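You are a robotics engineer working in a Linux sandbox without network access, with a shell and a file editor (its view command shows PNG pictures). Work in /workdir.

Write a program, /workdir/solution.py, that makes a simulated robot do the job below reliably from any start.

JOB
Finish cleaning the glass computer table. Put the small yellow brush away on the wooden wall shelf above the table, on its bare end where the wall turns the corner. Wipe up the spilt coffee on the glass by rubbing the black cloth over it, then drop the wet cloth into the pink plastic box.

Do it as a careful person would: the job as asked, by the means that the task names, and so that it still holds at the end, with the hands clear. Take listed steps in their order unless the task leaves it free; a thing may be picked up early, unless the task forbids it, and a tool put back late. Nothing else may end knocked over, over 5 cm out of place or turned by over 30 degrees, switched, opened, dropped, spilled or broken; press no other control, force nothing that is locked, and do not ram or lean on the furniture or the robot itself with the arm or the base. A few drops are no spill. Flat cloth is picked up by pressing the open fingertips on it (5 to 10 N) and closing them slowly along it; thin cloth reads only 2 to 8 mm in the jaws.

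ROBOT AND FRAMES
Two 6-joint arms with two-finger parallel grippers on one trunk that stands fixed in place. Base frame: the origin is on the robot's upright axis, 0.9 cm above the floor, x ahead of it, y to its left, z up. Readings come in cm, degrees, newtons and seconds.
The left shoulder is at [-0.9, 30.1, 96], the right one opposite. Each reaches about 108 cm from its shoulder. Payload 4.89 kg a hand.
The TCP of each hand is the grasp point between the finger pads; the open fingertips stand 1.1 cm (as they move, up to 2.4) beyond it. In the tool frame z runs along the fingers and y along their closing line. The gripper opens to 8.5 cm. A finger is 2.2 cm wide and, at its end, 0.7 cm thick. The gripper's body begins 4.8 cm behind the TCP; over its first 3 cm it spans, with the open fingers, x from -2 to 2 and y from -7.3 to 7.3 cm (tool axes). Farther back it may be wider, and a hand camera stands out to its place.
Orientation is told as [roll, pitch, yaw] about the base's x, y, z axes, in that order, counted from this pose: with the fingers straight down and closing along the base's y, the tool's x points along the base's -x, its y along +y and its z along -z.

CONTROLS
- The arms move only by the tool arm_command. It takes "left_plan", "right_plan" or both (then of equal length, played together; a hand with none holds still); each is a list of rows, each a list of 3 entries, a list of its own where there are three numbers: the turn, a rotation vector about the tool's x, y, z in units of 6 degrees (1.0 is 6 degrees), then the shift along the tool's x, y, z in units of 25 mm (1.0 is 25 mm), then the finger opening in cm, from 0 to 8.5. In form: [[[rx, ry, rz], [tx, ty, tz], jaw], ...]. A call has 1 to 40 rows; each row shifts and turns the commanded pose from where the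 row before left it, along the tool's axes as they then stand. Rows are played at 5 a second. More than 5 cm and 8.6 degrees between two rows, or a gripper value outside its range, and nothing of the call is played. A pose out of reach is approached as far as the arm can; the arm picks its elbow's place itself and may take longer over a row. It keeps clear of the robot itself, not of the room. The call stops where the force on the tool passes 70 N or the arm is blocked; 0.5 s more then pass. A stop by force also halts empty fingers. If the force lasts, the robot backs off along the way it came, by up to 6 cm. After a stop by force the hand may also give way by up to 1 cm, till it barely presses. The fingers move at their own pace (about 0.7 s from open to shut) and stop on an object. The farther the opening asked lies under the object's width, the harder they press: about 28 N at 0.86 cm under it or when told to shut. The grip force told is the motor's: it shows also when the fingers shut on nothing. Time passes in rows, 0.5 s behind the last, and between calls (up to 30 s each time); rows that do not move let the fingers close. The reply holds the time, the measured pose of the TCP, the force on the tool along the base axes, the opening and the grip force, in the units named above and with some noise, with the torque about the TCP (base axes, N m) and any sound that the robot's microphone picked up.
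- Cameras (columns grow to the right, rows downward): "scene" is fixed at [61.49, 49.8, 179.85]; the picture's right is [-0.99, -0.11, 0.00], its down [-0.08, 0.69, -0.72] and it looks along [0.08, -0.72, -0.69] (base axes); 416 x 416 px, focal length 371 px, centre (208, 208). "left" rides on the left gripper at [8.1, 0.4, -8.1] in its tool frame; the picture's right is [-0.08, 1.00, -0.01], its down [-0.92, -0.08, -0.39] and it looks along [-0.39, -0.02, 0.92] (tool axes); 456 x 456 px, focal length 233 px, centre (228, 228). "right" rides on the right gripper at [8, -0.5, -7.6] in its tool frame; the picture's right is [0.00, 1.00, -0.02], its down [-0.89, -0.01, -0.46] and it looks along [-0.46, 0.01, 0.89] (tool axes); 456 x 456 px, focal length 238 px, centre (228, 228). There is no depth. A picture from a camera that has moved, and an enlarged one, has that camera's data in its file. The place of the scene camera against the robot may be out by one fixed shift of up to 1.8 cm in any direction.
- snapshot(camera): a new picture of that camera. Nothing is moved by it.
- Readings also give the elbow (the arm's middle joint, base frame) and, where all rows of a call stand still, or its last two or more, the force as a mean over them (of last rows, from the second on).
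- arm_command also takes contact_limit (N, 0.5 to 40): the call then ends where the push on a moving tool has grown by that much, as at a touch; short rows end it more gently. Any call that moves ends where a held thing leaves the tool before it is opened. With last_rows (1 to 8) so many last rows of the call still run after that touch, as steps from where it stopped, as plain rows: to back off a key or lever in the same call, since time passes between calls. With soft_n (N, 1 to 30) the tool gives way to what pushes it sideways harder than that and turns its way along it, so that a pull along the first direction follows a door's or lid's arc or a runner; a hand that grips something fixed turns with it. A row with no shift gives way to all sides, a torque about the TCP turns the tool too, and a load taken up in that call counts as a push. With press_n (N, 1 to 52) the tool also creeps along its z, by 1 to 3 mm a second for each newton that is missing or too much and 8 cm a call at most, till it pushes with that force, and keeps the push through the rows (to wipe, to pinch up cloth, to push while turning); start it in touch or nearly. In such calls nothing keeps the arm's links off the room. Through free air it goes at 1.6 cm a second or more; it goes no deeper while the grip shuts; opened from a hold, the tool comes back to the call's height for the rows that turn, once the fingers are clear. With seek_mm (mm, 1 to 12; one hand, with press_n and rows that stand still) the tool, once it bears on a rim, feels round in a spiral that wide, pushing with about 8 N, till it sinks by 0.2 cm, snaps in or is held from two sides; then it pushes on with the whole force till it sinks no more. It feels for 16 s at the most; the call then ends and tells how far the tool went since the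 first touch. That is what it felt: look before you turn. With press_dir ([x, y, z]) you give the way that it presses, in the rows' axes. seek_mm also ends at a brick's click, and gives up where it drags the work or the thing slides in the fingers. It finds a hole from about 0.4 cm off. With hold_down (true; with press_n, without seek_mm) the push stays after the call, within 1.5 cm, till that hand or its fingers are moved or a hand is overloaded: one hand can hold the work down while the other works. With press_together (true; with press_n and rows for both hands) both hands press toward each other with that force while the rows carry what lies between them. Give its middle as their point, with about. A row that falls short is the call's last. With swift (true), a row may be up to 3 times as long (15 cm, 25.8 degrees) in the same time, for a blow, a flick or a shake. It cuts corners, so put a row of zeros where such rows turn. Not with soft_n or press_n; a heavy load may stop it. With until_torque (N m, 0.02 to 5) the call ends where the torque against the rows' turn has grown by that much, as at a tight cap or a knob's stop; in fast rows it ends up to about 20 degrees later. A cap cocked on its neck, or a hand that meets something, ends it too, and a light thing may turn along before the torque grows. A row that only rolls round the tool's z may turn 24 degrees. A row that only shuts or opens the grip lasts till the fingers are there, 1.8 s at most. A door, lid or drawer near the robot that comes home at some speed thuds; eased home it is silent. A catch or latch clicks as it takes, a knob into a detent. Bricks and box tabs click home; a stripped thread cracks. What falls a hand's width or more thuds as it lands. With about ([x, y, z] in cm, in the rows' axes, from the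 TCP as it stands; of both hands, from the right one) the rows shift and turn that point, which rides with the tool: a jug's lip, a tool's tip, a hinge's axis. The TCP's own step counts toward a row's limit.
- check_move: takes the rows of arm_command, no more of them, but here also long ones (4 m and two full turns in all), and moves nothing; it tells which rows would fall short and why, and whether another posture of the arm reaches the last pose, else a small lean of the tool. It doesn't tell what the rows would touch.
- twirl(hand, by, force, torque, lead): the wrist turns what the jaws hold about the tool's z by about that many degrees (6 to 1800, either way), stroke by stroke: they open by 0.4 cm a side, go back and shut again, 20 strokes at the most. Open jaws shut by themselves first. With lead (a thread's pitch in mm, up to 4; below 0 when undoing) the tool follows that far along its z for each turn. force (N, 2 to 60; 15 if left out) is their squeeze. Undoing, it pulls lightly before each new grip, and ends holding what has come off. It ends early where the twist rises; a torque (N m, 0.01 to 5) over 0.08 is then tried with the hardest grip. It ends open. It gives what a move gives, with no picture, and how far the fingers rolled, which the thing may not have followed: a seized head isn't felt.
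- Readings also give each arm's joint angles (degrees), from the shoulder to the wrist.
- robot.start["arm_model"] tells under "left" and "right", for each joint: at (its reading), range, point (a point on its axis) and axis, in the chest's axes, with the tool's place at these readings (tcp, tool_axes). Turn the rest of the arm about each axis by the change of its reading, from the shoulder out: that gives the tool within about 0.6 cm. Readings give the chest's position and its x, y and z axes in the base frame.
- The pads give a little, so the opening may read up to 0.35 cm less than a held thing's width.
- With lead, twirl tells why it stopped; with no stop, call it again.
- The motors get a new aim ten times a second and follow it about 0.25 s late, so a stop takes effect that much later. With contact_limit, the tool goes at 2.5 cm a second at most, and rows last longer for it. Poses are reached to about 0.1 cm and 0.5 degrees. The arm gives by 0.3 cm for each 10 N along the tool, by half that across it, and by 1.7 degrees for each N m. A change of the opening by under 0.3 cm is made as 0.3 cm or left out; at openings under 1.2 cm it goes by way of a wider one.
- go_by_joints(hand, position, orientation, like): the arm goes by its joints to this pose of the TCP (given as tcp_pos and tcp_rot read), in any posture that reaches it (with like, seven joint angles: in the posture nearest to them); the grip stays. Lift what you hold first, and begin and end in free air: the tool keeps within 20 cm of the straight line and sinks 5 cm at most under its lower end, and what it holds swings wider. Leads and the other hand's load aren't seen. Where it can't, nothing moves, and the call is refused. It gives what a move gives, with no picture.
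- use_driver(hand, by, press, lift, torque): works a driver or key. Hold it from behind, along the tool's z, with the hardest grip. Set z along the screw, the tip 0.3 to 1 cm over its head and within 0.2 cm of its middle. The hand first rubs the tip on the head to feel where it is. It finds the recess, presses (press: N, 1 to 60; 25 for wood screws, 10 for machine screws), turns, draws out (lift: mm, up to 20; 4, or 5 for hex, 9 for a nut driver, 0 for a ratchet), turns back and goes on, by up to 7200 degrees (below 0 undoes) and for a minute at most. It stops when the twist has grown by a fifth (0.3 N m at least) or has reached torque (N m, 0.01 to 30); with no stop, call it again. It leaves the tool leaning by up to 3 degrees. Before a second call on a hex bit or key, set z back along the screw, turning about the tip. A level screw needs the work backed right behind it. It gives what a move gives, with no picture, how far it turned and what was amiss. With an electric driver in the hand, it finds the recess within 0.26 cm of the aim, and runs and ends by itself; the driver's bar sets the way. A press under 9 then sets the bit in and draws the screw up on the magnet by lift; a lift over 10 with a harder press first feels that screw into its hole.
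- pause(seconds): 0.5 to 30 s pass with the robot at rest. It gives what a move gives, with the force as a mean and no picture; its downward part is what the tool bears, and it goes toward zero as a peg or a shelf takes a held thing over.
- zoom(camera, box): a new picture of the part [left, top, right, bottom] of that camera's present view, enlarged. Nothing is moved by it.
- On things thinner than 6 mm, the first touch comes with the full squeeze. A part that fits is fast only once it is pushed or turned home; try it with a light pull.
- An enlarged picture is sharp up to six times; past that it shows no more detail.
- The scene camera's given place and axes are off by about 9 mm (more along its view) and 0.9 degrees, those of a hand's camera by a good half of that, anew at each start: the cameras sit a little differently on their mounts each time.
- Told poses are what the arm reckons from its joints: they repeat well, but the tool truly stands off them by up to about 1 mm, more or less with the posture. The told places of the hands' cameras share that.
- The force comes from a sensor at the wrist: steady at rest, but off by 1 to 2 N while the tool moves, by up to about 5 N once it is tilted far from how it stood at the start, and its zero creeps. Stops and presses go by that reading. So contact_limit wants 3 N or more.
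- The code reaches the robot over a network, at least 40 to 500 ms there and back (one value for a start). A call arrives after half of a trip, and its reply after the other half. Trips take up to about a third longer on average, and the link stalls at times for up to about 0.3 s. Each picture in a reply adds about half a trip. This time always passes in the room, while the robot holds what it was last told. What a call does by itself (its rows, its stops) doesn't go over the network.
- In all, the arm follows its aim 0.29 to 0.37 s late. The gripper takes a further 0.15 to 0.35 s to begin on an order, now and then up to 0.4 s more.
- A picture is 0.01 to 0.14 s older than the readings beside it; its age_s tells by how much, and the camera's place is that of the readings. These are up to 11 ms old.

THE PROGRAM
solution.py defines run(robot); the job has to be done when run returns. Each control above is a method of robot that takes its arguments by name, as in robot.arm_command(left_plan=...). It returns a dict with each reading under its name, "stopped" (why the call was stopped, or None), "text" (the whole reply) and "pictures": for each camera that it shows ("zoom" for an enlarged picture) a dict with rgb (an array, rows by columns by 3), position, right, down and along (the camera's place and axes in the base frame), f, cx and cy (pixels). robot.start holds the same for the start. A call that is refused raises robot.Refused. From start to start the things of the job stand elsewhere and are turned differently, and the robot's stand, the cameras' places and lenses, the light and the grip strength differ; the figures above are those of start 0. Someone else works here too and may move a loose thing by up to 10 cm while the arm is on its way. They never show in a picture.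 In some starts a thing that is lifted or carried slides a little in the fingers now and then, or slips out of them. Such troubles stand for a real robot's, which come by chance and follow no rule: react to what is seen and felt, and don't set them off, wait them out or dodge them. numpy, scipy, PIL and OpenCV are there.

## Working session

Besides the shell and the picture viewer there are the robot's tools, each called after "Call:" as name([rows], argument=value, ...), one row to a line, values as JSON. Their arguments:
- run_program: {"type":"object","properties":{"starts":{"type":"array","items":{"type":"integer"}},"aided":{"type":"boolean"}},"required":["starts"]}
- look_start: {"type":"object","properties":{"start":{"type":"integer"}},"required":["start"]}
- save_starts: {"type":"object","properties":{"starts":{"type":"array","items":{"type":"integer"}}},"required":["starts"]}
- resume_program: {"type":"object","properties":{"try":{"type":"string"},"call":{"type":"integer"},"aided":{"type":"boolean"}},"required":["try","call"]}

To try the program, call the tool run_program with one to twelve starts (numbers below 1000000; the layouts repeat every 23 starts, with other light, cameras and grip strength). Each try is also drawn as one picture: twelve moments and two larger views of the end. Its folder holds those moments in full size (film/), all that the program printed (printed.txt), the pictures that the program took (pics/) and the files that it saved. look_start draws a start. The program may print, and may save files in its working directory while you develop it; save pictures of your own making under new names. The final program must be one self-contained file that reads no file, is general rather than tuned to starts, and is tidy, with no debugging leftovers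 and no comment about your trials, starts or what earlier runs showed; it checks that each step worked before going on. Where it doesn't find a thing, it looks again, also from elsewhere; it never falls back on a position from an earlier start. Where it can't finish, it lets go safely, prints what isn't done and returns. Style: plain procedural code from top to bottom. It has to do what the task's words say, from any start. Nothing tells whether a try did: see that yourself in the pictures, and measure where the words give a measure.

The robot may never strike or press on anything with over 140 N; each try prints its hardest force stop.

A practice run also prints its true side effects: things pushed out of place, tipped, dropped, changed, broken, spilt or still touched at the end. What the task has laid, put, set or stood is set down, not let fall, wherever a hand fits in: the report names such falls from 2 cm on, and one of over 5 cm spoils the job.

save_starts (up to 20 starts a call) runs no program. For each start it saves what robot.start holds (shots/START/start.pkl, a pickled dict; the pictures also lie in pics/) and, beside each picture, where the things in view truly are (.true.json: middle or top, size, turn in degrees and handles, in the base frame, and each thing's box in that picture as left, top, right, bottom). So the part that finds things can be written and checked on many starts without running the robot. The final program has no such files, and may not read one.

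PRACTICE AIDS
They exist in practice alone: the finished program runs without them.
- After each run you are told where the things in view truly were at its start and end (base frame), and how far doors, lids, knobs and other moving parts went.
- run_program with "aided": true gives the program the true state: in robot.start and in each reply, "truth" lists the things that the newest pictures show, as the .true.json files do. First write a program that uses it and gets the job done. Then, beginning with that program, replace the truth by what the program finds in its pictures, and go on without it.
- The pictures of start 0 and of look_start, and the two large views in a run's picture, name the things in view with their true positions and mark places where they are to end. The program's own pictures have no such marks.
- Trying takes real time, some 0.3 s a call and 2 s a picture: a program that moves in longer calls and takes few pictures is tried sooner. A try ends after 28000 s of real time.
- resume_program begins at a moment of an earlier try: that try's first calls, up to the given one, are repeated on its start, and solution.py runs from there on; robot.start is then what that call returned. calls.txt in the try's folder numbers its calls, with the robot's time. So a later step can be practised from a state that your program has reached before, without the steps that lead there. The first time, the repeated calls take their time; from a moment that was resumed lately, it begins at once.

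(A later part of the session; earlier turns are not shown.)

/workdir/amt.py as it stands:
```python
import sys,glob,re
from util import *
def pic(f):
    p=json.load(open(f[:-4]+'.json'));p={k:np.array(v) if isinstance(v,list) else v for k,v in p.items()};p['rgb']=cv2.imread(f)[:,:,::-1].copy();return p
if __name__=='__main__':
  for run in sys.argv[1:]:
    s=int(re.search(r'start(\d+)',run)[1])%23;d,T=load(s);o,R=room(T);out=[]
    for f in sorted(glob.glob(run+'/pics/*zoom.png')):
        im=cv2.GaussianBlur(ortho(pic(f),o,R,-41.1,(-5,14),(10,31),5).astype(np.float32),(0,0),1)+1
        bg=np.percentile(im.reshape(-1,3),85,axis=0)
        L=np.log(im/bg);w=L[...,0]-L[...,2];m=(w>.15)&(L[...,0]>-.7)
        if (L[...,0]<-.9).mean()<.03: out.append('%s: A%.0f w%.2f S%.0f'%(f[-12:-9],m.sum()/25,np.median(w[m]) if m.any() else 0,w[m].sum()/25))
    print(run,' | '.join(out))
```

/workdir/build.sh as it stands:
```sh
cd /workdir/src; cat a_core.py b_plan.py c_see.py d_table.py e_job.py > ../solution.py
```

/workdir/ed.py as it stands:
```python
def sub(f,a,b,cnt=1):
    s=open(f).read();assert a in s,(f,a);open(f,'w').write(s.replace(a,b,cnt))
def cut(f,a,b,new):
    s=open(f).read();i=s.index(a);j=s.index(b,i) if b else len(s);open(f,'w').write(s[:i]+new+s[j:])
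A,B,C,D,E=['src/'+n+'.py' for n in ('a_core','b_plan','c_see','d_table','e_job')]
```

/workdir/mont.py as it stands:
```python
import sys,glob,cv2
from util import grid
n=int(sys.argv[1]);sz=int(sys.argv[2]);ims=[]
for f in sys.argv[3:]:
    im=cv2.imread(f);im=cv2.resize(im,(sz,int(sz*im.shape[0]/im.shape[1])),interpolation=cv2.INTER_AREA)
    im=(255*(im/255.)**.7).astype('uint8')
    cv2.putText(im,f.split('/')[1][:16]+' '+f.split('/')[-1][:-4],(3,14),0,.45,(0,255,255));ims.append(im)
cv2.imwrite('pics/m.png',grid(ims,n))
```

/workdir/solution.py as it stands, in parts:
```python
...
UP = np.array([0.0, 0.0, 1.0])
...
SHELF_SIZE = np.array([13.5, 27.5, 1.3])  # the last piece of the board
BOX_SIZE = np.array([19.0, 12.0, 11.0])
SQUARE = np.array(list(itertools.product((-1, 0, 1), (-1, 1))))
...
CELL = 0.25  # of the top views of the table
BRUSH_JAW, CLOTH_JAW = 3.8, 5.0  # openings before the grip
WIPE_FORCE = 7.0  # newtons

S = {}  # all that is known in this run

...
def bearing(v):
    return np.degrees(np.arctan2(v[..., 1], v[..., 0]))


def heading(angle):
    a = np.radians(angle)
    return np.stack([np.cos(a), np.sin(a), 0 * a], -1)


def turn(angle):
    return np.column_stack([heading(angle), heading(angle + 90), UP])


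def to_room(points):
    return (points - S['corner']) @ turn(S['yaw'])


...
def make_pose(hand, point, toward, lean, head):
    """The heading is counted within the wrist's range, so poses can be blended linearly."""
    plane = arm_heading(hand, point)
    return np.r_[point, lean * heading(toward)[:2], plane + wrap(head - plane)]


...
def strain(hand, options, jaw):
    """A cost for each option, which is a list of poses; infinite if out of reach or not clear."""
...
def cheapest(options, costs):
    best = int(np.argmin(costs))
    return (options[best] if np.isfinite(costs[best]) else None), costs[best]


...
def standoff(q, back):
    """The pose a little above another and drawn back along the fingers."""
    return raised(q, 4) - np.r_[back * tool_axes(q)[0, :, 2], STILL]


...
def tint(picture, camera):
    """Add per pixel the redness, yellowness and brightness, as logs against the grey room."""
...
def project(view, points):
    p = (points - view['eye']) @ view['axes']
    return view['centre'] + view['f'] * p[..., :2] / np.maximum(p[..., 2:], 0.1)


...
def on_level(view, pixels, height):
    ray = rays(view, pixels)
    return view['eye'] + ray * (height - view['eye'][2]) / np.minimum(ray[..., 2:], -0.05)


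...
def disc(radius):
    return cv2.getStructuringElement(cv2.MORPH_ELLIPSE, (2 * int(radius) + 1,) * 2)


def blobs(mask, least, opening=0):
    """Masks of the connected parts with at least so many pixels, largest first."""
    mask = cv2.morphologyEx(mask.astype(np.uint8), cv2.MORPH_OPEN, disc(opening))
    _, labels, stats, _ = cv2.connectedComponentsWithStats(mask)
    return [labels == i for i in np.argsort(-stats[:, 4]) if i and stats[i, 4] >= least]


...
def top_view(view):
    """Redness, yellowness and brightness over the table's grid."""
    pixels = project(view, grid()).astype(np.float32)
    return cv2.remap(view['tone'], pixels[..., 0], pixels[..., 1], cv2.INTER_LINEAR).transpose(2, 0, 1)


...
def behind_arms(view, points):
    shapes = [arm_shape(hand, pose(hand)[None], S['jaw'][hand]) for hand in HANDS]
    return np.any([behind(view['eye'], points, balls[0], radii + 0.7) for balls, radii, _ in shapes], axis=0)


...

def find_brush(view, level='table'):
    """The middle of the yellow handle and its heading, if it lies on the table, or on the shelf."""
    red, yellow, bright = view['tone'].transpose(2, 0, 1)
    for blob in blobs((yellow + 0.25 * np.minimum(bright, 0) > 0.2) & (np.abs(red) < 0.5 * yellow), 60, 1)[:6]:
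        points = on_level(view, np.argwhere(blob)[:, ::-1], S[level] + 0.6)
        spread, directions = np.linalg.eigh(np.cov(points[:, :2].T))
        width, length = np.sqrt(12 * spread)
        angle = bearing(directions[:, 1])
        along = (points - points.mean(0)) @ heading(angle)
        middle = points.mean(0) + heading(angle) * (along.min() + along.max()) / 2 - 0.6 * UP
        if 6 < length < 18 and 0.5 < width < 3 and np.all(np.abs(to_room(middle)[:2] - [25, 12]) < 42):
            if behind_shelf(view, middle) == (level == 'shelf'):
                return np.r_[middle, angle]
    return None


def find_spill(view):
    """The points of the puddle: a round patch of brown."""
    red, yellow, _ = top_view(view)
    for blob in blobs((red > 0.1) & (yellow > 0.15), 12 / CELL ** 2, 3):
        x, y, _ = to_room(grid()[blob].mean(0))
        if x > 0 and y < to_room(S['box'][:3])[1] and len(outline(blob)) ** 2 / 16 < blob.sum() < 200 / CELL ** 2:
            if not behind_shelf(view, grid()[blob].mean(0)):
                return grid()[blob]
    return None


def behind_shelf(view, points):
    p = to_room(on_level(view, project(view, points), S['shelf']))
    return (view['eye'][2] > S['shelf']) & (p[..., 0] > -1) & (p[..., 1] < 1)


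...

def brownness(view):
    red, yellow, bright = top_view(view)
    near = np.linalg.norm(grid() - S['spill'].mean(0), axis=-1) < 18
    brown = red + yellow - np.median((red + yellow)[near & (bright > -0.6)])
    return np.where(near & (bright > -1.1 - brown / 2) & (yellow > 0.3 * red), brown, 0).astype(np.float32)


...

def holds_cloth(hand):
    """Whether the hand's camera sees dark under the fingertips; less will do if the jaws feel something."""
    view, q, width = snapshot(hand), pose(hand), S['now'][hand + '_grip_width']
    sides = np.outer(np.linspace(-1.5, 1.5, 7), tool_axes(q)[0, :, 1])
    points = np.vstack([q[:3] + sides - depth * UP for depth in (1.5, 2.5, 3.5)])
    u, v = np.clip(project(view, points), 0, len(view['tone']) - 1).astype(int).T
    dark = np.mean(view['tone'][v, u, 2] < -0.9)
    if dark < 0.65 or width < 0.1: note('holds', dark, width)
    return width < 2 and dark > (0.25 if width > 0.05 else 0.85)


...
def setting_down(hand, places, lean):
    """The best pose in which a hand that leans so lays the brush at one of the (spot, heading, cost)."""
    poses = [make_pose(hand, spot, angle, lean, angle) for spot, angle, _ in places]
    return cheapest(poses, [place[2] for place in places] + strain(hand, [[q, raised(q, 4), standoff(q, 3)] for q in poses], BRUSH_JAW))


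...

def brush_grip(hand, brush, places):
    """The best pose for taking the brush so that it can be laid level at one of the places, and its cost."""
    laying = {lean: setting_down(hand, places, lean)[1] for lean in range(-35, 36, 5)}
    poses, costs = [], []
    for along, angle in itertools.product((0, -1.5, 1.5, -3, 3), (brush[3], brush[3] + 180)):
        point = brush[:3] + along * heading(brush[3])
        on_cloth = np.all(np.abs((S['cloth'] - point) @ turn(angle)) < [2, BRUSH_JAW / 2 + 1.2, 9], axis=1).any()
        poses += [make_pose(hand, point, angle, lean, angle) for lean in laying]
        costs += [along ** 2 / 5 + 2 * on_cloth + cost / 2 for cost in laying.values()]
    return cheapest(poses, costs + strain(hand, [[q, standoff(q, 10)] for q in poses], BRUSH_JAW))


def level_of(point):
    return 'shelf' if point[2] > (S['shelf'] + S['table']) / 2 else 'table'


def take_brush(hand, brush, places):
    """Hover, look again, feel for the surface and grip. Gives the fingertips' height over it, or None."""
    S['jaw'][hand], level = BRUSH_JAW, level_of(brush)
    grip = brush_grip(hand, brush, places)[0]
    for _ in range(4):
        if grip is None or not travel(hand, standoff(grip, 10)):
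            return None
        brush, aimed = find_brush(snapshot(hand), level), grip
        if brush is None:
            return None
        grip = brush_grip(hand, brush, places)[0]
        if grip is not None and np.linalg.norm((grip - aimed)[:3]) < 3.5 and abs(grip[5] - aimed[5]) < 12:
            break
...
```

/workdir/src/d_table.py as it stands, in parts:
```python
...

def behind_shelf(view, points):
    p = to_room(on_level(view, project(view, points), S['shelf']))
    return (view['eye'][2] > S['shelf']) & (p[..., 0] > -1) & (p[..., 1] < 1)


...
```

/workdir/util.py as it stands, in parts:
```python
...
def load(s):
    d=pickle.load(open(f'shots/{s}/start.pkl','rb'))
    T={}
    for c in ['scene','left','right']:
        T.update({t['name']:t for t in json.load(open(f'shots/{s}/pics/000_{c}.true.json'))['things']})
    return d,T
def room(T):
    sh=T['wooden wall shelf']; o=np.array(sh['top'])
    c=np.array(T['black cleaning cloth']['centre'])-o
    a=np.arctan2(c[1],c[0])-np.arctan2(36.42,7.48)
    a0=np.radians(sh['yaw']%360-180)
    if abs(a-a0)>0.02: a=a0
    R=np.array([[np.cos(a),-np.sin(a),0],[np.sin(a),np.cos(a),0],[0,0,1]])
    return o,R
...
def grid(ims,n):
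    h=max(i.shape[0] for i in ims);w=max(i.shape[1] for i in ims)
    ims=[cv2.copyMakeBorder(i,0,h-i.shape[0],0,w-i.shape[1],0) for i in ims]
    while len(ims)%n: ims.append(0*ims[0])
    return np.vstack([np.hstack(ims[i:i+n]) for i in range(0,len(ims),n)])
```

View /workdir/pics/m.png

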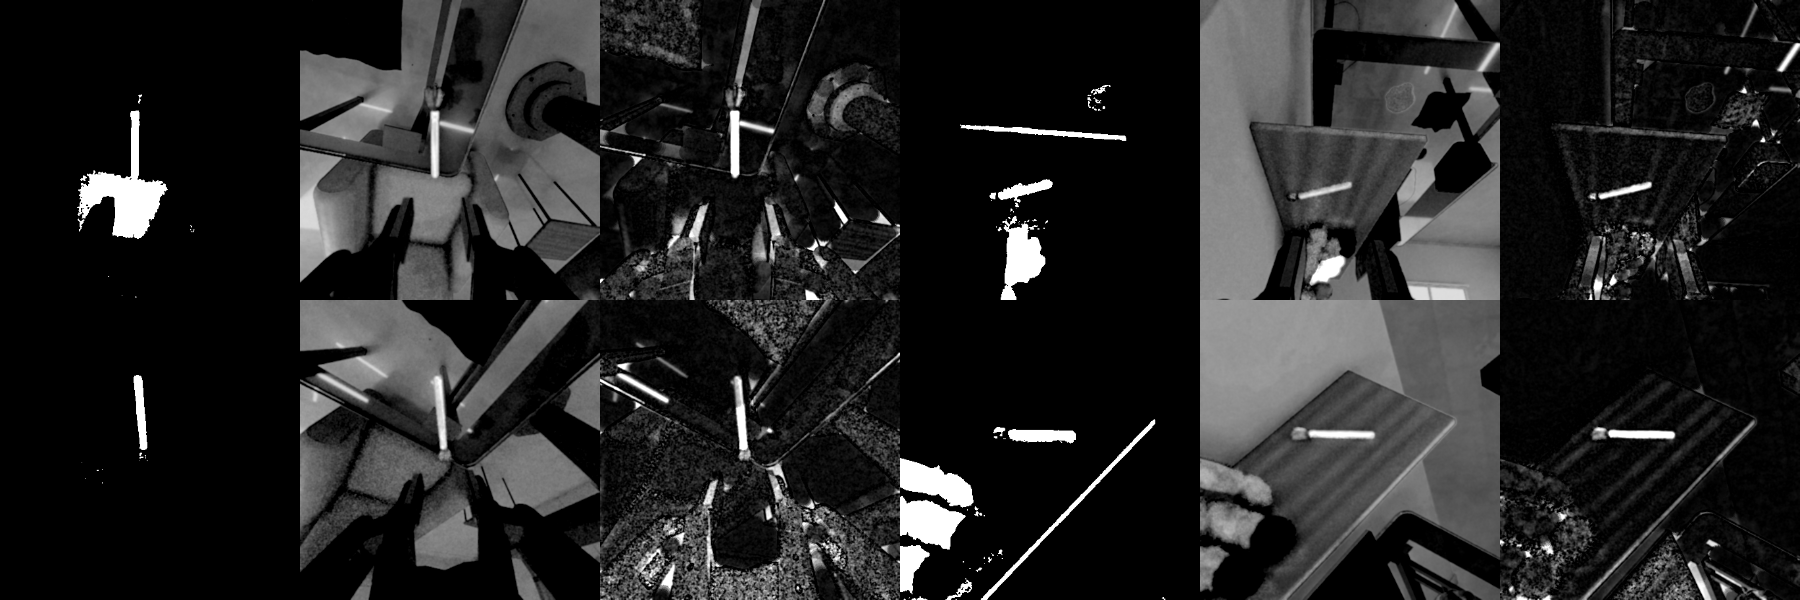

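```bash
cd /workdir && python3 - <<'X'
from ed import *
cut(D,"def find_brush(view","def find_spill",'''def find_brush(view, level='table'):
    """The middle and heading of the handle, a thin yellow bar, if it lies on the table or the shelf."""
    red, yellow, bright = view['tone'].transpose(2, 0, 1)
    hue = (yellow + 0.25 * np.minimum(bright, 0) > 0.2) & (np.abs(red) < 0.5 * yellow)
    thin = disc(np.clip(1.2 * view['f'] / (view['eye'][2] - S[level]), 4, 30))
    ridge = cv2.morphologyEx(yellow - np.abs(red) + 0.4 * bright, cv2.MORPH_TOPHAT, thin)
    best, least = None, 6.0
    for blob in [blob for limit in (-1, 0.12, 0.22) for blob in blobs(hue & (ridge > limit), 50, 1)[:8]]:
        points = on_level(view, np.argwhere(blob)[:, ::-1], S[level] + 0.6)
        spread, directions = np.linalg.eigh(np.cov(points[:, :2].T))
        angle = bearing(directions[:, 1])
        along = (points - points.mean(0)) @ heading(angle)
        middle = points.mean(0) + heading(angle) * (along.min() + along.max()) / 2 - 0.6 * UP
        odd = abs(np.ptp(along) - HANDLE[0]) + 3 * abs(np.sqrt(12 * spread[0]) - HANDLE[1])
        odd += 20 * max(0.25 - ridge[blob].mean(), 0)
        near = np.all(np.abs(to_room(middle)[:2] - [25, 12]) < 42)
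        if odd < least and near and behind_shelf(view, middle) == (level == 'shelf'):
            best, least = np.r_[middle, angle], odd
            S['dbg'] = odd, np.ptp(along), np.sqrt(12 * spread[0]), ridge[blob].mean()  # DEBUG
    return best


''')
sub(A,"BOX_SIZE = ","HANDLE = 12.0, 1.3  # of the brush\nBOX_SIZE = ")
cut(E,"def brush_grip","def level_of",'''def brush_grip(hand, brush, places, like=None):
    """The best pose for taking the brush so that it can be laid level at one of the places, and its cost."""
    laying = {lean: setting_down(hand, places, lean)[1] for lean in range(-35, 36, 5)}
    poses, costs = [], []
    for along, angle in itertools.product((0, -1.5, 1.5, -3, 3), (brush[3], brush[3] + 180)):
        point = brush[:3] + along * heading(brush[3])
        on_cloth = np.all(np.abs((S['cloth'] - point) @ turn(angle)) < [2, BRUSH_JAW / 2 + 1.2, 9], axis=1).any()
        poses += [make_pose(hand, point, angle, lean, angle) for lean in laying]
        costs += [along ** 2 / 5 + 2 * on_cloth + cost / 2 for cost in laying.values()]
    if like is not None:  # keep to the grip that the hand is set for
        costs += np.linalg.norm((poses - like)[:, 3:], axis=1) / 15
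    return cheapest(poses, costs + strain(hand, [[q, standoff(q, 10)] for q in poses], BRUSH_JAW))


''')
sub(E,"        grip = brush_grip(hand, brush, places)[0]\n        if grip is not None and","        grip = brush_grip(hand, brush, places, aimed)[0]\n        if grip is not None and")
X
sh build.sh; cat > t19.py <<'E'
import glob,sys,re,os
from amt import pic
from util import load,room
import numpy as np
np.set_printoptions(precision=2,suppress=True,linewidth=170)
exec(open('solution.py').read())
ST=[];n=0
for d in sorted(glob.glob('runs/01[1-9]_*')):
    s=int(d.split('start')[1]);_,T=load(s%23);o,R=room(T);br=np.array(T['small yellow brush']['centre'])
    S.clear();S.update(grey={},yaw=bearing(R[:,0]),corner=(o+R@[-15,13,0])*[1,1,0],shelf=o[2],table=o[2]-41.1)
    F=sorted(glob.glob(d+'/pics/*.png'))[:20 if d>'runs/013' else 11];cam=None;out=[]
    for f in F:
        k=os.path.basename(f)[4:-4];cam=cam if k=='zoom' else k
        v=tint(pic(f),cam);u=project(v,br);vis=(u.min()>15)&(u.max()<len(v['tone'])-15)
        b=find_brush(v);dbg=S.get('dbg');i=int(os.path.basename(f)[:3]);n+=1
        if b is not None:
            e=np.linalg.norm((b[:3]-br)[:2])
            if e<4.5: ST.append([e,*dbg])
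            else: out.append('%d%s WRONG %s %s'%(i,k[0],to_room(b[:3])[:2].round(),np.array(dbg)))
        elif vis and i<=14 and (k=='zoom' or i>=12): out.append('%d%s miss'%(i,k[0]))
        if v['eye'][2]>S['shelf']+8 and (b:=find_brush(v,'shelf')) is not None: out.append('%d%s sh%s%.1f'%(i,k[0],to_room(b[:3])[:2].round(),S['dbg'][0]))
    if out:print(d[5:],*out)
print(n,len(ST));print(np.percentile(ST,[0,5,50,95,100],axis=0))
E
python3 t19.py
```

```text
011_start46 8r sh[ 58. -20.]3.7
011_start48 8r sh[15. -7.]5.5
011_start50 8r sh[16. -7.]5.6
011_start51 4r sh[51. -4.]5.7
011_start53 0s sh[ 36. -13.]5.5
011_start59 0l sh[50. -3.]4.9 0s sh[ 35. -12.]4.3 8r sh[ 16. -10.]6.0
011_start60 0s sh[ 32. -13.]5.5
011_start64 0s sh[ 51. -24.]4.7 8r sh[15. -8.]5.5
011_start68 0r sh[ 37. -16.]5.3 8r sh[14. -8.]5.7
012_start69 0l sh[ 39. -17.]3.6 0s sh[ 47. -26.]5.3
012_start74 3r sh[ 45. -29.]5.3
012_start78 0s sh[ 60. -15.]1.2 3r sh[ 47. -14.]5.1
012_start87 0r WRONG [ 39. -18.] [ 5.75 12.    2.13  0.09] 0s sh[ 65. -29.]2.0 3r sh[ 48. -14.]2.4
012_start97 3r sh[49. -2.]5.2
013_start114 0r sh[ 41. -21.]5.3 3l sh[ 48. -19.]4.9 27l WRONG [10. 22.] [ 0.2  12.01  1.24  0.39] 28z WRONG [10. 22.] [ 0.93 12.68  1.22  0.47] 31r WRONG [ 9. 23.] [ 0.92 12.78  1.25  0.6 ] 45r sh[ 13. -13.]3.7 46z sh[ 13. -13.]2.5
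013_start120 27r sh[ 14. -12.]0.7 28z sh[ 14. -12.]0.8
013_start92 27r sh[ 15. -12.]2.0 28z sh[ 15. -12.]2.7 33r sh[ 15. -12.]4.9
013_start96 0l sh[ 48. -20.]3.2 23l WRONG [22. 22.] [ 1.7  12.44  1.72  0.81] 24z WRONG [22. 22.] [ 1.87 13.08  1.56  1.16] 27r WRONG [23. 22.] [ 1.59 13.24  1.42  1.26] 38r sh[ 41. -20.]5.6
013_start99 0s sh[61. -8.]2.6 7r sh[15. -7.]5.5 34r sh[ 14. -10.]4.4
014_start116 23r sh[ 14. -12.]3.7 30r sh[ 13. -11.]5.7 31z WRONG [30.  5.] [ 3.6  11.97  1.01  0.11] 31z sh[ 13. -11.]4.4
014_start120 23r sh[ 17. -15.]5.3 29r sh[ 14. -12.]0.7 30z sh[ 14. -12.]0.9
014_start123 8r sh[ 13. -10.]5.1
014_start125 30r sh[15. -7.]3.4 31z sh[15. -7.]3.6
014_start129 2r sh[ 64. -19.]2.6
014_start131 23r sh[ 14. -10.]3.2 30r sh[ 13. -11.]2.5 31z WRONG [ 19. -14.] [ 3.44 12.68  1.32  0.11] 31z sh[ 13. -13.]5.6
014_start133 22r sh[ 15. -11.]4.2 28r sh[ 15. -11.]4.4 29z sh[ 15. -11.]2.6
014_start94 30r sh[ 12. -12.]3.9 31z sh[ 12. -12.]3.5
014_start96 0l sh[ 48. -20.]3.2 23r sh[ 16. -17.]5.0 29r sh[ 15. -15.]4.6 30z WRONG [34. 13.] [ 4.5  13.34  1.75  0.16] 30z sh[ 15. -16.]4.7 32s sh[ 15. -15.]4.2 33z sh[7. 1.]2.3
014_start99 0s sh[61. -8.]2.6 23r sh[ 15. -10.]3.2 29r sh[14. -8.]3.8 30z sh[14. -8.]3.5
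478 322
[[ 0.1   0.01  6.99  0.76  0.09]
 [ 0.29  0.27  8.79  1.07  0.24]
 [ 0.93  1.24 12.03  1.5   0.44]
 [ 2.13  4.42 12.92  1.87  0.69]
 [ 4.04  5.99 15.34  2.37  1.23]]
```

```bash
cd /workdir && cat > t18.py <<'E'
import glob,sys
from amt import pic
from util import grid as G
import numpy as np
exec(open('solution.py').read())
ims=[]
for d,f,c in (('014_start116','031_zoom','right'),('014_start131','031_zoom','right'),('014_start99','030_zoom','right'),('014_start123','008_right','right')):
    d='runs/%s/pics/'%d;S['grey']={}
    for k in('left','right','scene'):tint(pic(d+'000_%s.png'%k),k)
    P=pic(d+f+'.png');v=tint(P,c);red,yellow,bright=v['tone'].transpose(2,0,1)
    m=(yellow + 0.25 * np.minimum(bright, 0) > 0.2) & (np.abs(red) < 0.5 * yellow)
    sc=(yellow-np.abs(red)+.4*bright).astype(np.float32)
    th=cv2.morphologyEx(sc,cv2.MORPH_TOPHAT,disc(np.clip(1.2*v['f']/(v['eye'][2]-116),4,30)))
    ims.append(cv2.resize(np.ascontiguousarray(P['rgb'][...,::-1]),(380,380)))
    ims.append(cv2.resize((np.dstack([m,m&(th>.12),m&(th>.22)])*255).astype('uint8'),(380,380)))
cv2.imwrite('pics/m.png',G(ims,4))
E
python3 t18.py
```

```text
(no output)
```

View /workdir/pics/m.png

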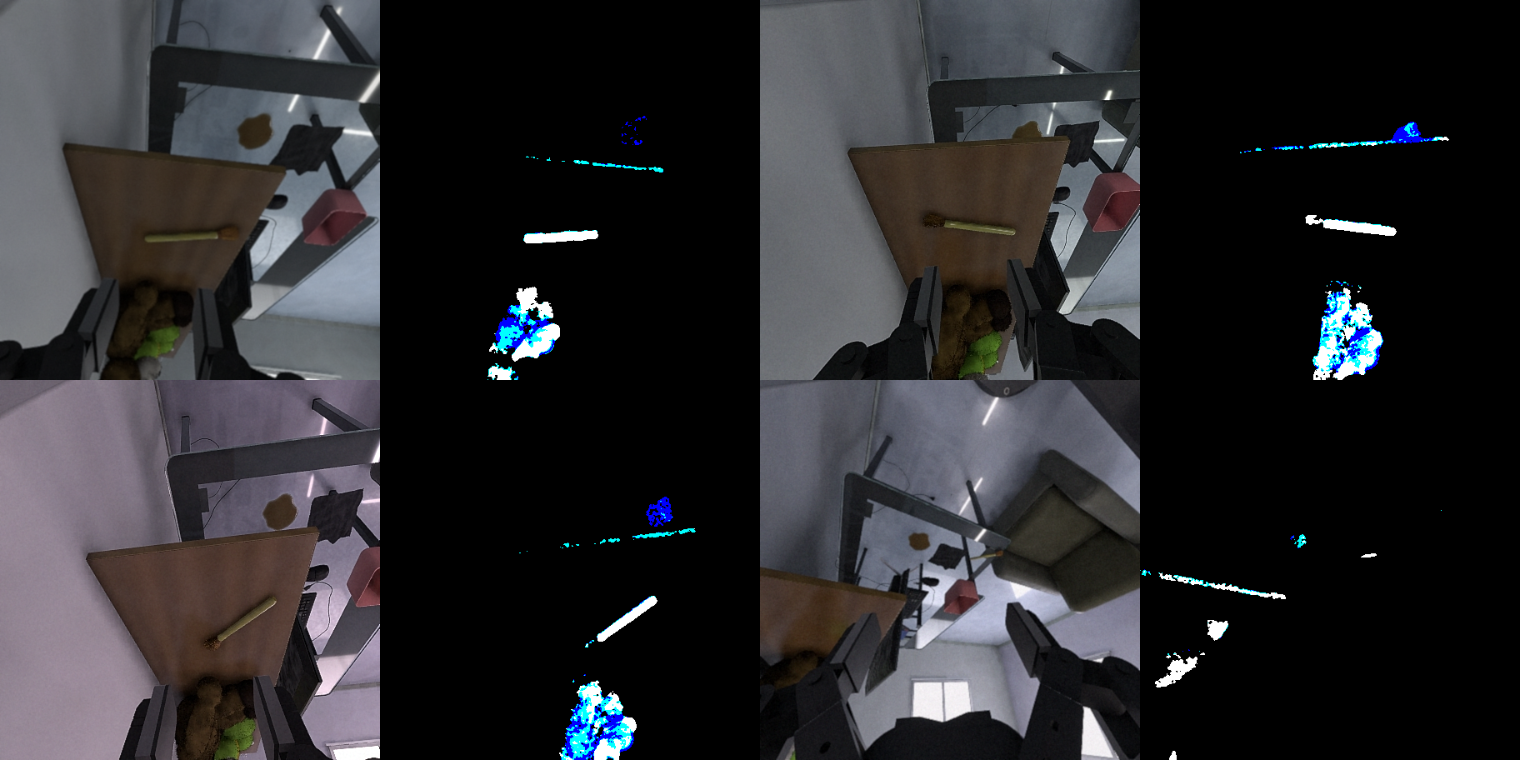

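```bash
cd /workdir && python3 - <<'X'
from ed import *
sub(D,"yellow - np.abs(red) + 0.4 * bright, cv2","yellow - np.abs(red) + {'table': 0.4, 'shelf': 1.0}[level] * bright, cv2")
sub(D,"for limit in (-1, 0.12, 0.22)","for limit in (-1, 0.12, 0.22, 0.35)")
sub(D,'''        near = np.all(np.abs(to_room(middle)[:2] - [25, 12]) < 42)
        if odd < least and near and behind_shelf(view, middle) == (level == 'shelf'):
''','''        x, y, _ = to_room(middle)
        if level == 'shelf':
            placed = 2 < x < S['depth'] + 3 and -S['depth'] < y < -2
        else:
            placed = -5 < x < 60 and -15 < y < 54 and not behind_shelf(view, middle, 3)
        if odd < least and placed:
''')
sub(D,"def behind_shelf(view, points):","def behind_shelf(view, points, margin=1):")
sub(D,"(p[..., 0] > -1) & (p[..., 1] < 1)","(p[..., 0] > -margin) & (p[..., 1] < margin)")
sub(A,"HANDLE = 12.0, 1.3  # of the brush","HANDLE = 12.0, 1.4  # of the brush")
sub('t19.py',"S.update(grey={},","S.update(grey={},depth=27.5,")
X
sh build.sh; python3 t19.py
```

```text
011_start48 3r sh[15. -2.]5.8 8r sh[15. -7.]3.8
011_start50 8r sh[16. -7.]2.1
011_start53 8r sh[15. -7.]5.0
011_start59 3r sh[18. -2.]5.1 8r sh[ 16. -10.]6.0
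011_start64 8r sh[15. -8.]5.1
011_start65 8r sh[12. -6.]5.2
011_start68 8r sh[13. -7.]4.0
013_start114 27l WRONG [10. 22.] [ 0.5  12.01  1.24  0.39] 28z WRONG [10. 22.] [ 1.23 12.68  1.22  0.47] 31r WRONG [ 9. 23.] [ 1.22 12.78  1.25  0.6 ] 45r sh[ 13. -13.]2.2 46z sh[ 13. -13.]1.5
013_start120 27r sh[ 14. -12.]0.6 28z sh[ 14. -12.]0.5
013_start92 27r sh[ 15. -12.]1.1 28z sh[ 15. -12.]1.7 33r sh[ 15. -12.]3.7
013_start96 23l WRONG [22. 22.] [ 1.4  12.44  1.72  0.81] 24z WRONG [22. 22.] [ 1.57 13.08  1.56  1.16] 27r WRONG [23. 22.] [ 1.29 13.24  1.42  1.26]
013_start99 7r sh[15. -6.]4.1 34r sh[ 14. -11.]3.5
014_start116 7r sh[12. -8.]3.2 23r sh[ 14. -12.]3.5 30r sh[ 13. -11.]4.4 31z sh[ 14. -11.]3.1
014_start120 23r sh[ 17. -15.]5.0 29r sh[ 14. -12.]0.5 30z sh[ 14. -12.]0.5
014_start123 8r sh[ 13. -10.]4.1
014_start125 8r sh[16. -6.]5.8 30r sh[15. -7.]2.0 31z sh[15. -7.]2.2
014_start129 8r sh[16. -6.]5.7
014_start131 23r sh[ 14. -10.]3.2 30r sh[ 13. -11.]1.4 31z sh[ 13. -11.]1.9
014_start133 7r sh[15. -8.]5.8 22r sh[ 15. -11.]4.0 28r sh[ 15. -11.]2.7 29z sh[ 15. -11.]1.7 34r sh[ 13. -10.]5.1
014_start94 30r sh[ 12. -12.]2.7 31z sh[ 12. -12.]2.6
014_start96 7r sh[14. -8.]5.6 23r sh[ 16. -17.]4.7 29r sh[ 15. -15.]2.9 30z sh[ 15. -15.]3.0 32s sh[ 15. -15.]3.1 33z sh[ 15. -15.]2.3
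014_start99 7r sh[15. -7.]5.3 23r sh[ 15. -10.]2.8 29r sh[14. -8.]2.7 30z sh[14. -8.]2.5
478 322
[[ 0.1   0.07  6.99  0.76  0.09]
 [ 0.29  0.23  8.7   1.07  0.24]
 [ 0.92  0.97 11.99  1.45  0.45]
 [ 2.32  4.23 12.8   1.83  0.7 ]
 [ 4.05  5.66 15.27  2.36  1.23]]
```

```bash
cd /workdir && sed -i "s/sh%s%.1f'%(i,k\[0\],to_room(b\[:3\])\[:2\].round(),S\['dbg'\]\[0\])/sh%s'%(i,k[0],np.array(S['dbg']).round(1))/" t19.py && python3 t19.py | grep -v WRONG | cut -c1-200
```

```text
011_start48 3r sh[ 5.8 12.5  3.2  0.5] 8r sh[ 3.8 12.   2.6  0.4]
011_start50 8r sh[ 2.1 10.9  1.7  0.4]
011_start53 8r sh[5.  9.1 2.1 0.4]
011_start59 3r sh[ 5.1 10.8  2.7  0.4] 8r sh[6.  7.2 1.8 0.4]
011_start64 8r sh[5.1 9.4 2.2 0.3]
011_start65 8r sh[5.2 8.5 2.  0.4]
011_start68 8r sh[ 4.  10.9  2.4  0.4]
013_start120 27r sh[ 0.6 12.5  1.4  1. ] 28z sh[ 0.5 12.5  1.4  1. ]
013_start92 27r sh[ 1.1 12.2  1.7  0.8] 28z sh[ 1.7 12.3  1.8  0.9] 33r sh[ 3.7 12.6  2.5  0.8]
013_start99 7r sh[ 4.1 10.   2.1  0.5] 34r sh[ 3.5 14.5  1.7  0.9]
014_start116 7r sh[ 3.2 10.2  1.9  0.4] 23r sh[3.5 9.9 1.9 1.1] 30r sh[ 4.4 12.6  2.7  0.8] 31z sh[ 3.1 12.5  2.3  0.9]
014_start120 23r sh[ 5.  16.5  1.6  1.2] 29r sh[ 0.5 12.4  1.4  1. ] 30z sh[ 0.5 12.5  1.4  1. ]
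014_start123 8r sh[ 4.1 11.3  2.5  0.5]
014_start125 8r sh[5.8 7.5 1.8 0.5] 30r sh[ 2.  12.9  1.8  0.8] 31z sh[ 2.2 13.   1.8  0.8]
014_start129 8r sh[ 5.7 10.1  2.7  0.4]
014_start131 23r sh[ 3.2 15.   1.3  1.1] 30r sh[ 1.4 12.1  1.8  1. ] 31z sh[ 1.9 12.4  1.9  1. ]
014_start133 7r sh[5.8 8.1 2.  0.4] 22r sh[4.  8.  1.4 1.3] 28r sh[ 2.7 12.4  2.1  0.8] 29z sh[ 1.7 12.2  1.9  0.9] 34r sh[ 5.1 12.8  2.8  0.8]
014_start94 30r sh[ 2.7 12.2  2.2  0.7] 31z sh[ 2.6 12.4  2.1  0.8]
014_start96 7r sh[5.6 9.4 2.4 0.4] 23r sh[4.7 9.1 2.  1. ] 29r sh[ 2.9 13.   2.   0.7] 30z sh[ 3.  13.2  2.   0.8] 32s sh[ 3.1 12.8  2.2  0.7] 33z sh[ 2.3 12.8  1.9  1. ]
014_start99 7r sh[ 5.3 11.   2.8  0.4] 23r sh[ 2.8 13.1  2.   1.2] 29r sh[ 2.7 13.2  1.9  0.8] 30z sh[ 2.5 13.4  1.8  0.8]
478 322
[[ 0.1   0.07  6.99  0.76  0.09]
 [ 0.29  0.23  8.7   1.07  0.24]
 [ 0.92  0.97 11.99  1.45  0.45]
 [ 2.32  4.23 12.8   1.83  0.7 ]
 [ 4.05  5.66 15.27  2.36  1.23]]
```

```bash
cd /workdir && python3 mont.py 5 340 $(for d in runs/014_*; do ls $d/pics/*zoom.png | tail -1; done)
```

```text
(no output)
```

View /workdir/pics/m.png

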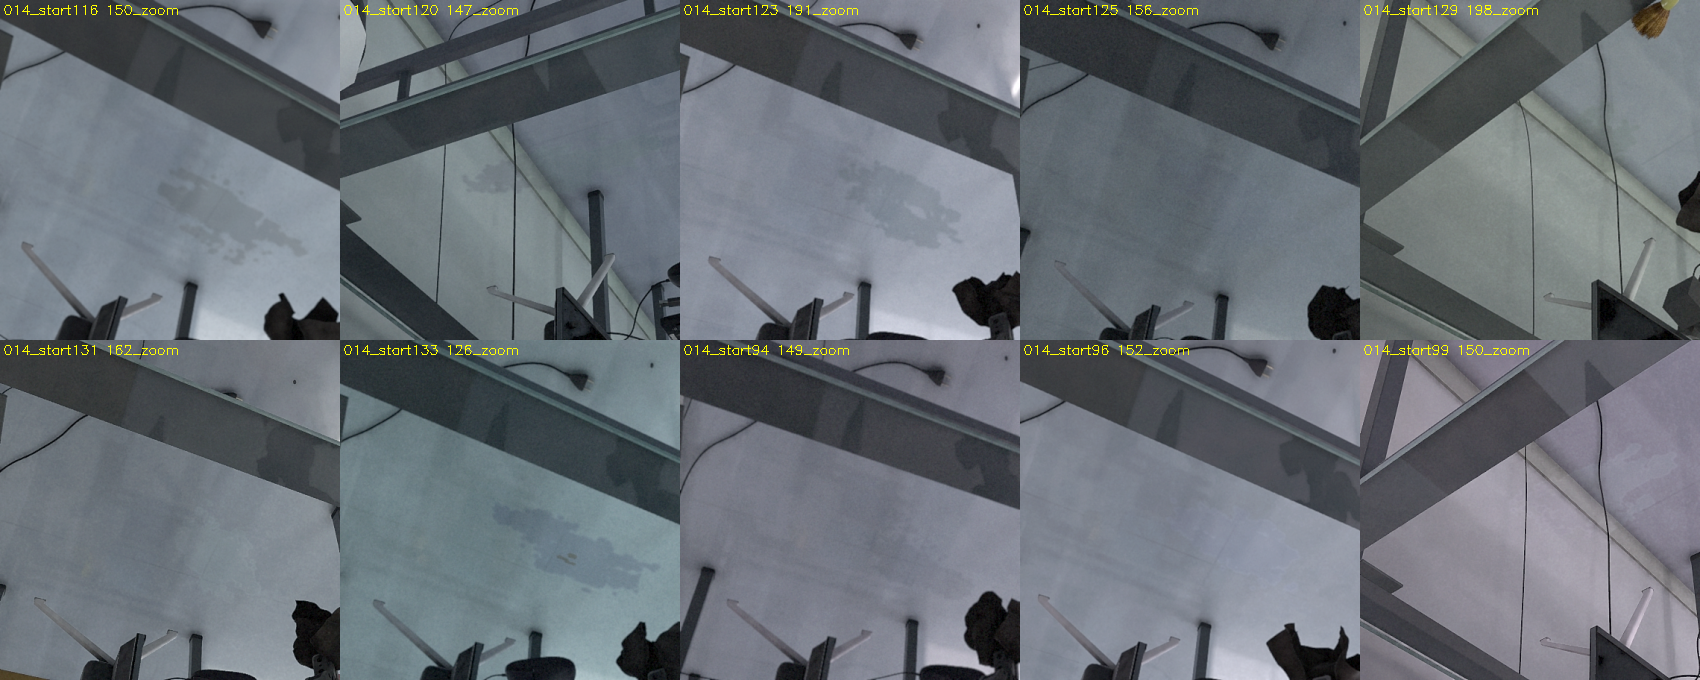

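```bash
cd /workdir && cat t13.py | head -50; cat amt.py | head -20; cat runs/014_start133/pics/126_zoom.json
```

```text
from amt import *
import time
np.set_printoptions(precision=1,suppress=True,linewidth=170)
exec(open('solution.py').read())
def note(*a): pass
def setpose(h,q):
    A=tool_axes(q)[0];S['now'][h+'_tcp_pos']=q[:3]-TIP*A[:,2];S['now'][h+'_tcp_rot']=Rot.from_matrix(A@DOWN).as_euler('xyz',degrees=True)
for r in sorted(glob.glob('runs/011_*')):
    T,P,lens=pickle.load(open(r+'/info.pkl','rb'));o,R=room(T);S.clear();S.update(grey={},lens=lens,now={},plain={},jaw={h:8.5 for h in HANDS},depth=27.5,shelf=o[2])
    S['yaw']=bearing(R[:,0]);S['corner']=(o+R@[-15,13,0])*[1,1,0];S['table']=t=o[2]-41.1;V=[]
    b=T['pink plastic box'];S['box']=B=np.r_[b['centre'][:2],S['table'],b['yaw']+90,b['size'][1],b['size'][0]-.3,b['size'][2]-.3]
    for h,f in zip(HANDS,sorted(glob.glob(r+'/pics/*zoom.png'))):
        tint(pic(r+f'/pics/000_{h}.png'),h);V.append(tint(pic(f),h));setpose(h,P[h])
    t0=time.time();sp=[find_spill(v) for v in V]
    z=crossing([v['eye'] for v in V],[s.mean(0) for s in sp])[2]-t if all(s is not None for s in sp) else 99
    bx=[find_box(v) is not None for v in V]
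    ok=read_table(V);br=T['small yellow brush'];BR=[find_brush(v) for v in V]
    print(r[-2:],'dz%.1f'%z,'edge%.1f'%S['edge'],'box',bx,(S['box']-B)[[0,1,3]],'cloth',[((c.mean(0)-T['black cleaning cloth']['centre'])[:2].round(1).tolist(),len(c)//16) for c in map(find_cloth,V)],'brush',[None if x is None else np.r_[((x[:3]-br['centre'])@turn(br['yaw']))[:2],wrap(2*(x[3]-br['yaw']))/2].round(1).tolist() for x in BR],'%.1fs'%(time.time()-t0))
import sys,glob,re
from util import *
def pic(f):
    p=json.load(open(f[:-4]+'.json'));p={k:np.array(v) if isinstance(v,list) else v for k,v in p.items()};p['rgb']=cv2.imread(f)[:,:,::-1].copy();return p
if __name__=='__main__':
  for run in sys.argv[1:]:
    s=int(re.search(r'start(\d+)',run)[1])%23;d,T=load(s);o,R=room(T);out=[]
    for f in sorted(glob.glob(run+'/pics/*zoom.png')):
        im=cv2.GaussianBlur(ortho(pic(f),o,R,-41.1,(-5,14),(10,31),5).astype(np.float32),(0,0),1)+1
        bg=np.percentile(im.reshape(-1,3),85,axis=0)
        L=np.log(im/bg);w=L[...,0]-L[...,2];m=(w>.15)&(L[...,0]>-.7)
        if (L[...,0]<-.9).mean()<.03: out.append('%s: A%.0f w%.2f S%.0f'%(f[-12:-9],m.sum()/25,np.median(w[m]) if m.any() else 0,w[m].sum()/25))
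    print(run,' | '.join(out))
{"position": [31.88, -24.97, 133.34], "right": [-0.5539, 0.8322, 0.0255], "down": [0.4909, 0.3016, 0.8173], "along": [0.6724, 0.4652, -0.5756], "f": 863.3, "cx": 374.8, "cy": 502.4, "age_s": 0.099}
```

```bash
cd /workdir && python3 - <<'X'
from ed import *
cut(D,"def brownness","def holds_cloth",'''def wiping_middle():
    return S['spill'].mean(0) + 7 * heading(S['yaw'] + 90)


def brownness(view):
    red, yellow, bright = top_view(view)
    near = np.all(np.abs((grid() - wiping_middle()) @ turn(S['yaw']))[..., :2] < WIPING_ROOM, axis=-1)
    brown = red + yellow - np.median((red + yellow)[near & (bright >= np.median(bright[near]))])
    return np.where(near & (bright > -1.1 - brown / 2) & (yellow > 0.3 * red), brown, 0).astype(np.float32)


def find_coffee(view):
    """The points where the glass is browner than what shows through it."""
    wet = brownness(view) > S['plain'][view['camera']] + 0.1
    wet &= ~behind_arms(view, grid()) & ~behind_shelf(view, grid(), 2)
    return grid()[sum(blobs(wet, 0.25 / CELL ** 2), np.zeros(wet.shape)) > 0]


''')
sub(A,"WIPE_FORCE = 7.0  # newtons\n","WIPE_FORCE = 7.0  # newtons\nWIPING_ROOM = np.array([14.0, 21.0])  # half the size of the part of the glass that is checked\n")
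sub(D,'''    ridge = cv2.morphologyEx(yellow - np.abs(red) + {'table': 0.4, 'shelf': 1.0}[level] * bright, cv2.MORPH_TOPHAT, thin)
''','''    weight = 1.0 if level == 'table' else 0.4  # on wood it stands out more by brightness than by colour
    ridge = cv2.morphologyEx(weight * (yellow - np.abs(red)) + 0.4 * bright, cv2.MORPH_TOPHAT, thin)
''')
sub(D,"odd += 20 * max(0.25 - ridge[blob].mean(), 0)","odd += 25 * max(0.27 - ridge[blob].mean(), 0) / weight")
X
sh build.sh; python3 t19.py | grep -v WRONG | cut -c1-200; cat > t20.py <<'E'
from amt import *
import os
from util import grid as G
np.set_printoptions(precision=2,suppress=True,linewidth=170)
exec(open('solution.py').read())
ims=[]
for d in sorted(glob.glob('runs/%s_*'%sys.argv[1])):
    s=int(d.split('start')[1]);_,T=load(s%23);o,R=room(T)
    S.clear();S.update(grey={},depth=27.5,yaw=bearing(R[:,0]),corner=(o+R@[-15,13,0])*[1,1,0],shelf=o[2],table=o[2]-41.1,spill=(o+R@[4.5,20.5,-41.1])[None])
    Z=[]
    for f in sorted(glob.glob(d+'/pics/*.png')):
        k=os.path.basename(f)[4:-4]
        if f.count('000_'): tint(pic(f),k)
        if k=='zoom':Z.append((f,cam))
        else: cam=k
    Z=[z for z in Z if z[1]!='scene'];cam=Z[-1][1];n=open(d+'/printed.txt').read().count(' rub ')
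    ref=[z for z in Z[:-n] if z[1]==cam][-1]
    b=brownness(tint(pic(ref[0]),cam));b[np.linalg.norm(grid()-S['spill'][0],axis=-1)<8]=0
    plain=cv2.dilate(np.maximum(cv2.blur(b,(3,3)),0),disc(2))
    e=brownness(tint(pic(Z[-1][0]),cam))-plain
    print(s,[(int(m.sum()),round(float(e[m].max()),2),to_room(grid()[m].mean(0))[:2].round().tolist()) for m in blobs(e>.08,3)][:7])
    ims.append(np.dstack([np.clip(e*800+60,0,255).astype('uint8')]*3)[40:180,20:210].repeat(2,0).repeat(2,1))
cv2.imwrite('pics/m.png',G(ims,4))
E
python3 t20.py 014
```

```text
011_start50 9z miss
013_start120 27r sh[ 0.5 12.4  1.4  0.4] 28z sh[ 0.6 12.6  1.4  0.4]
013_start92 27r sh[ 0.5 12.2  1.5  0.3] 28z sh[ 0.5 12.   1.2  0.4] 33r sh[ 2.6 12.4  2.1  0.3]
013_start99 25r sh[ 0.5 11.8  1.3  0.4] 34r sh[ 2.4 13.7  1.1  0.4]
014_start116 23r sh[3.1 9.4 1.6 0.5] 30r sh[ 0.5 11.5  1.4  0.4] 31z sh[ 0.4 12.   1.3  0.4] 35r sh[ 4.3 12.   2.8  0.3]
014_start120 23r sh[4.2 7.8 1.4 0.7] 29r sh[ 0.5 12.4  1.4  0.4] 30z sh[ 0.5 12.5  1.4  0.4]
014_start125 23r sh[3.6 8.6 1.5 0.7] 30r sh[ 1.  12.6  1.5  0.3] 31z sh[ 1.1 12.8  1.5  0.3] 35r sh[2.3 9.9 1.4 0.4]
014_start131 23r sh[ 3.3 15.   1.3  0.5] 30r sh[ 0.8 11.8  1.2  0.5] 31z sh[ 0.4 11.9  1.3  0.5] 35r sh[ 3.3 10.1  1.9  0.4]
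014_start133 22r sh[4.  8.  1.4 0.5] 28r sh[ 1.3 12.1  1.8  0.3] 29z sh[ 0.6 11.7  1.3  0.4] 34r sh[ 0.6 12.   1.6  0.4]
014_start94 30r sh[ 1.4 11.8  1.8  0.3] 31z sh[ 1.8 12.4  1.9  0.4] 35r sh[ 3.5 12.4  2.4  0.3]
014_start96 23r sh[3.9 8.1 1.4 0.5] 29r sh[ 0.8 12.4  1.5  0.3] 30z sh[ 1.6 12.8  1.7  0.3] 32s sh[ 1.5 12.4  1.8  0.3] 33z sh[ 0.5 12.3  1.3  0.5]
014_start99 23r sh[ 1.5 12.5  1.7  0.5] 29r sh[ 1.6 12.9  1.6  0.3] 30z sh[ 1.5 13.1  1.5  0.3] 35r sh[ 1.6 10.9  1.3  0.4]
478 320
[[ 0.1   0.07  6.99  0.76  0.1 ]
 [ 0.29  0.23  8.78  1.08  0.26]
 [ 0.92  0.98 11.99  1.45  0.45]
 [ 2.33  4.36 12.8   1.83  0.7 ]
 [ 4.05  5.85 15.27  2.36  1.23]]
116 []
120 []
123 []
125 []
129 [(18, 0.48, [9.0, 31.0]), (11, 0.45, [11.0, 30.0]), (3, 0.11, [10.0, 34.0])]
131 []
133 [(7, 0.15, [19.0, 15.0]), (3, 0.1, [20.0, 15.0])]
94 []
96 []
99 []
```

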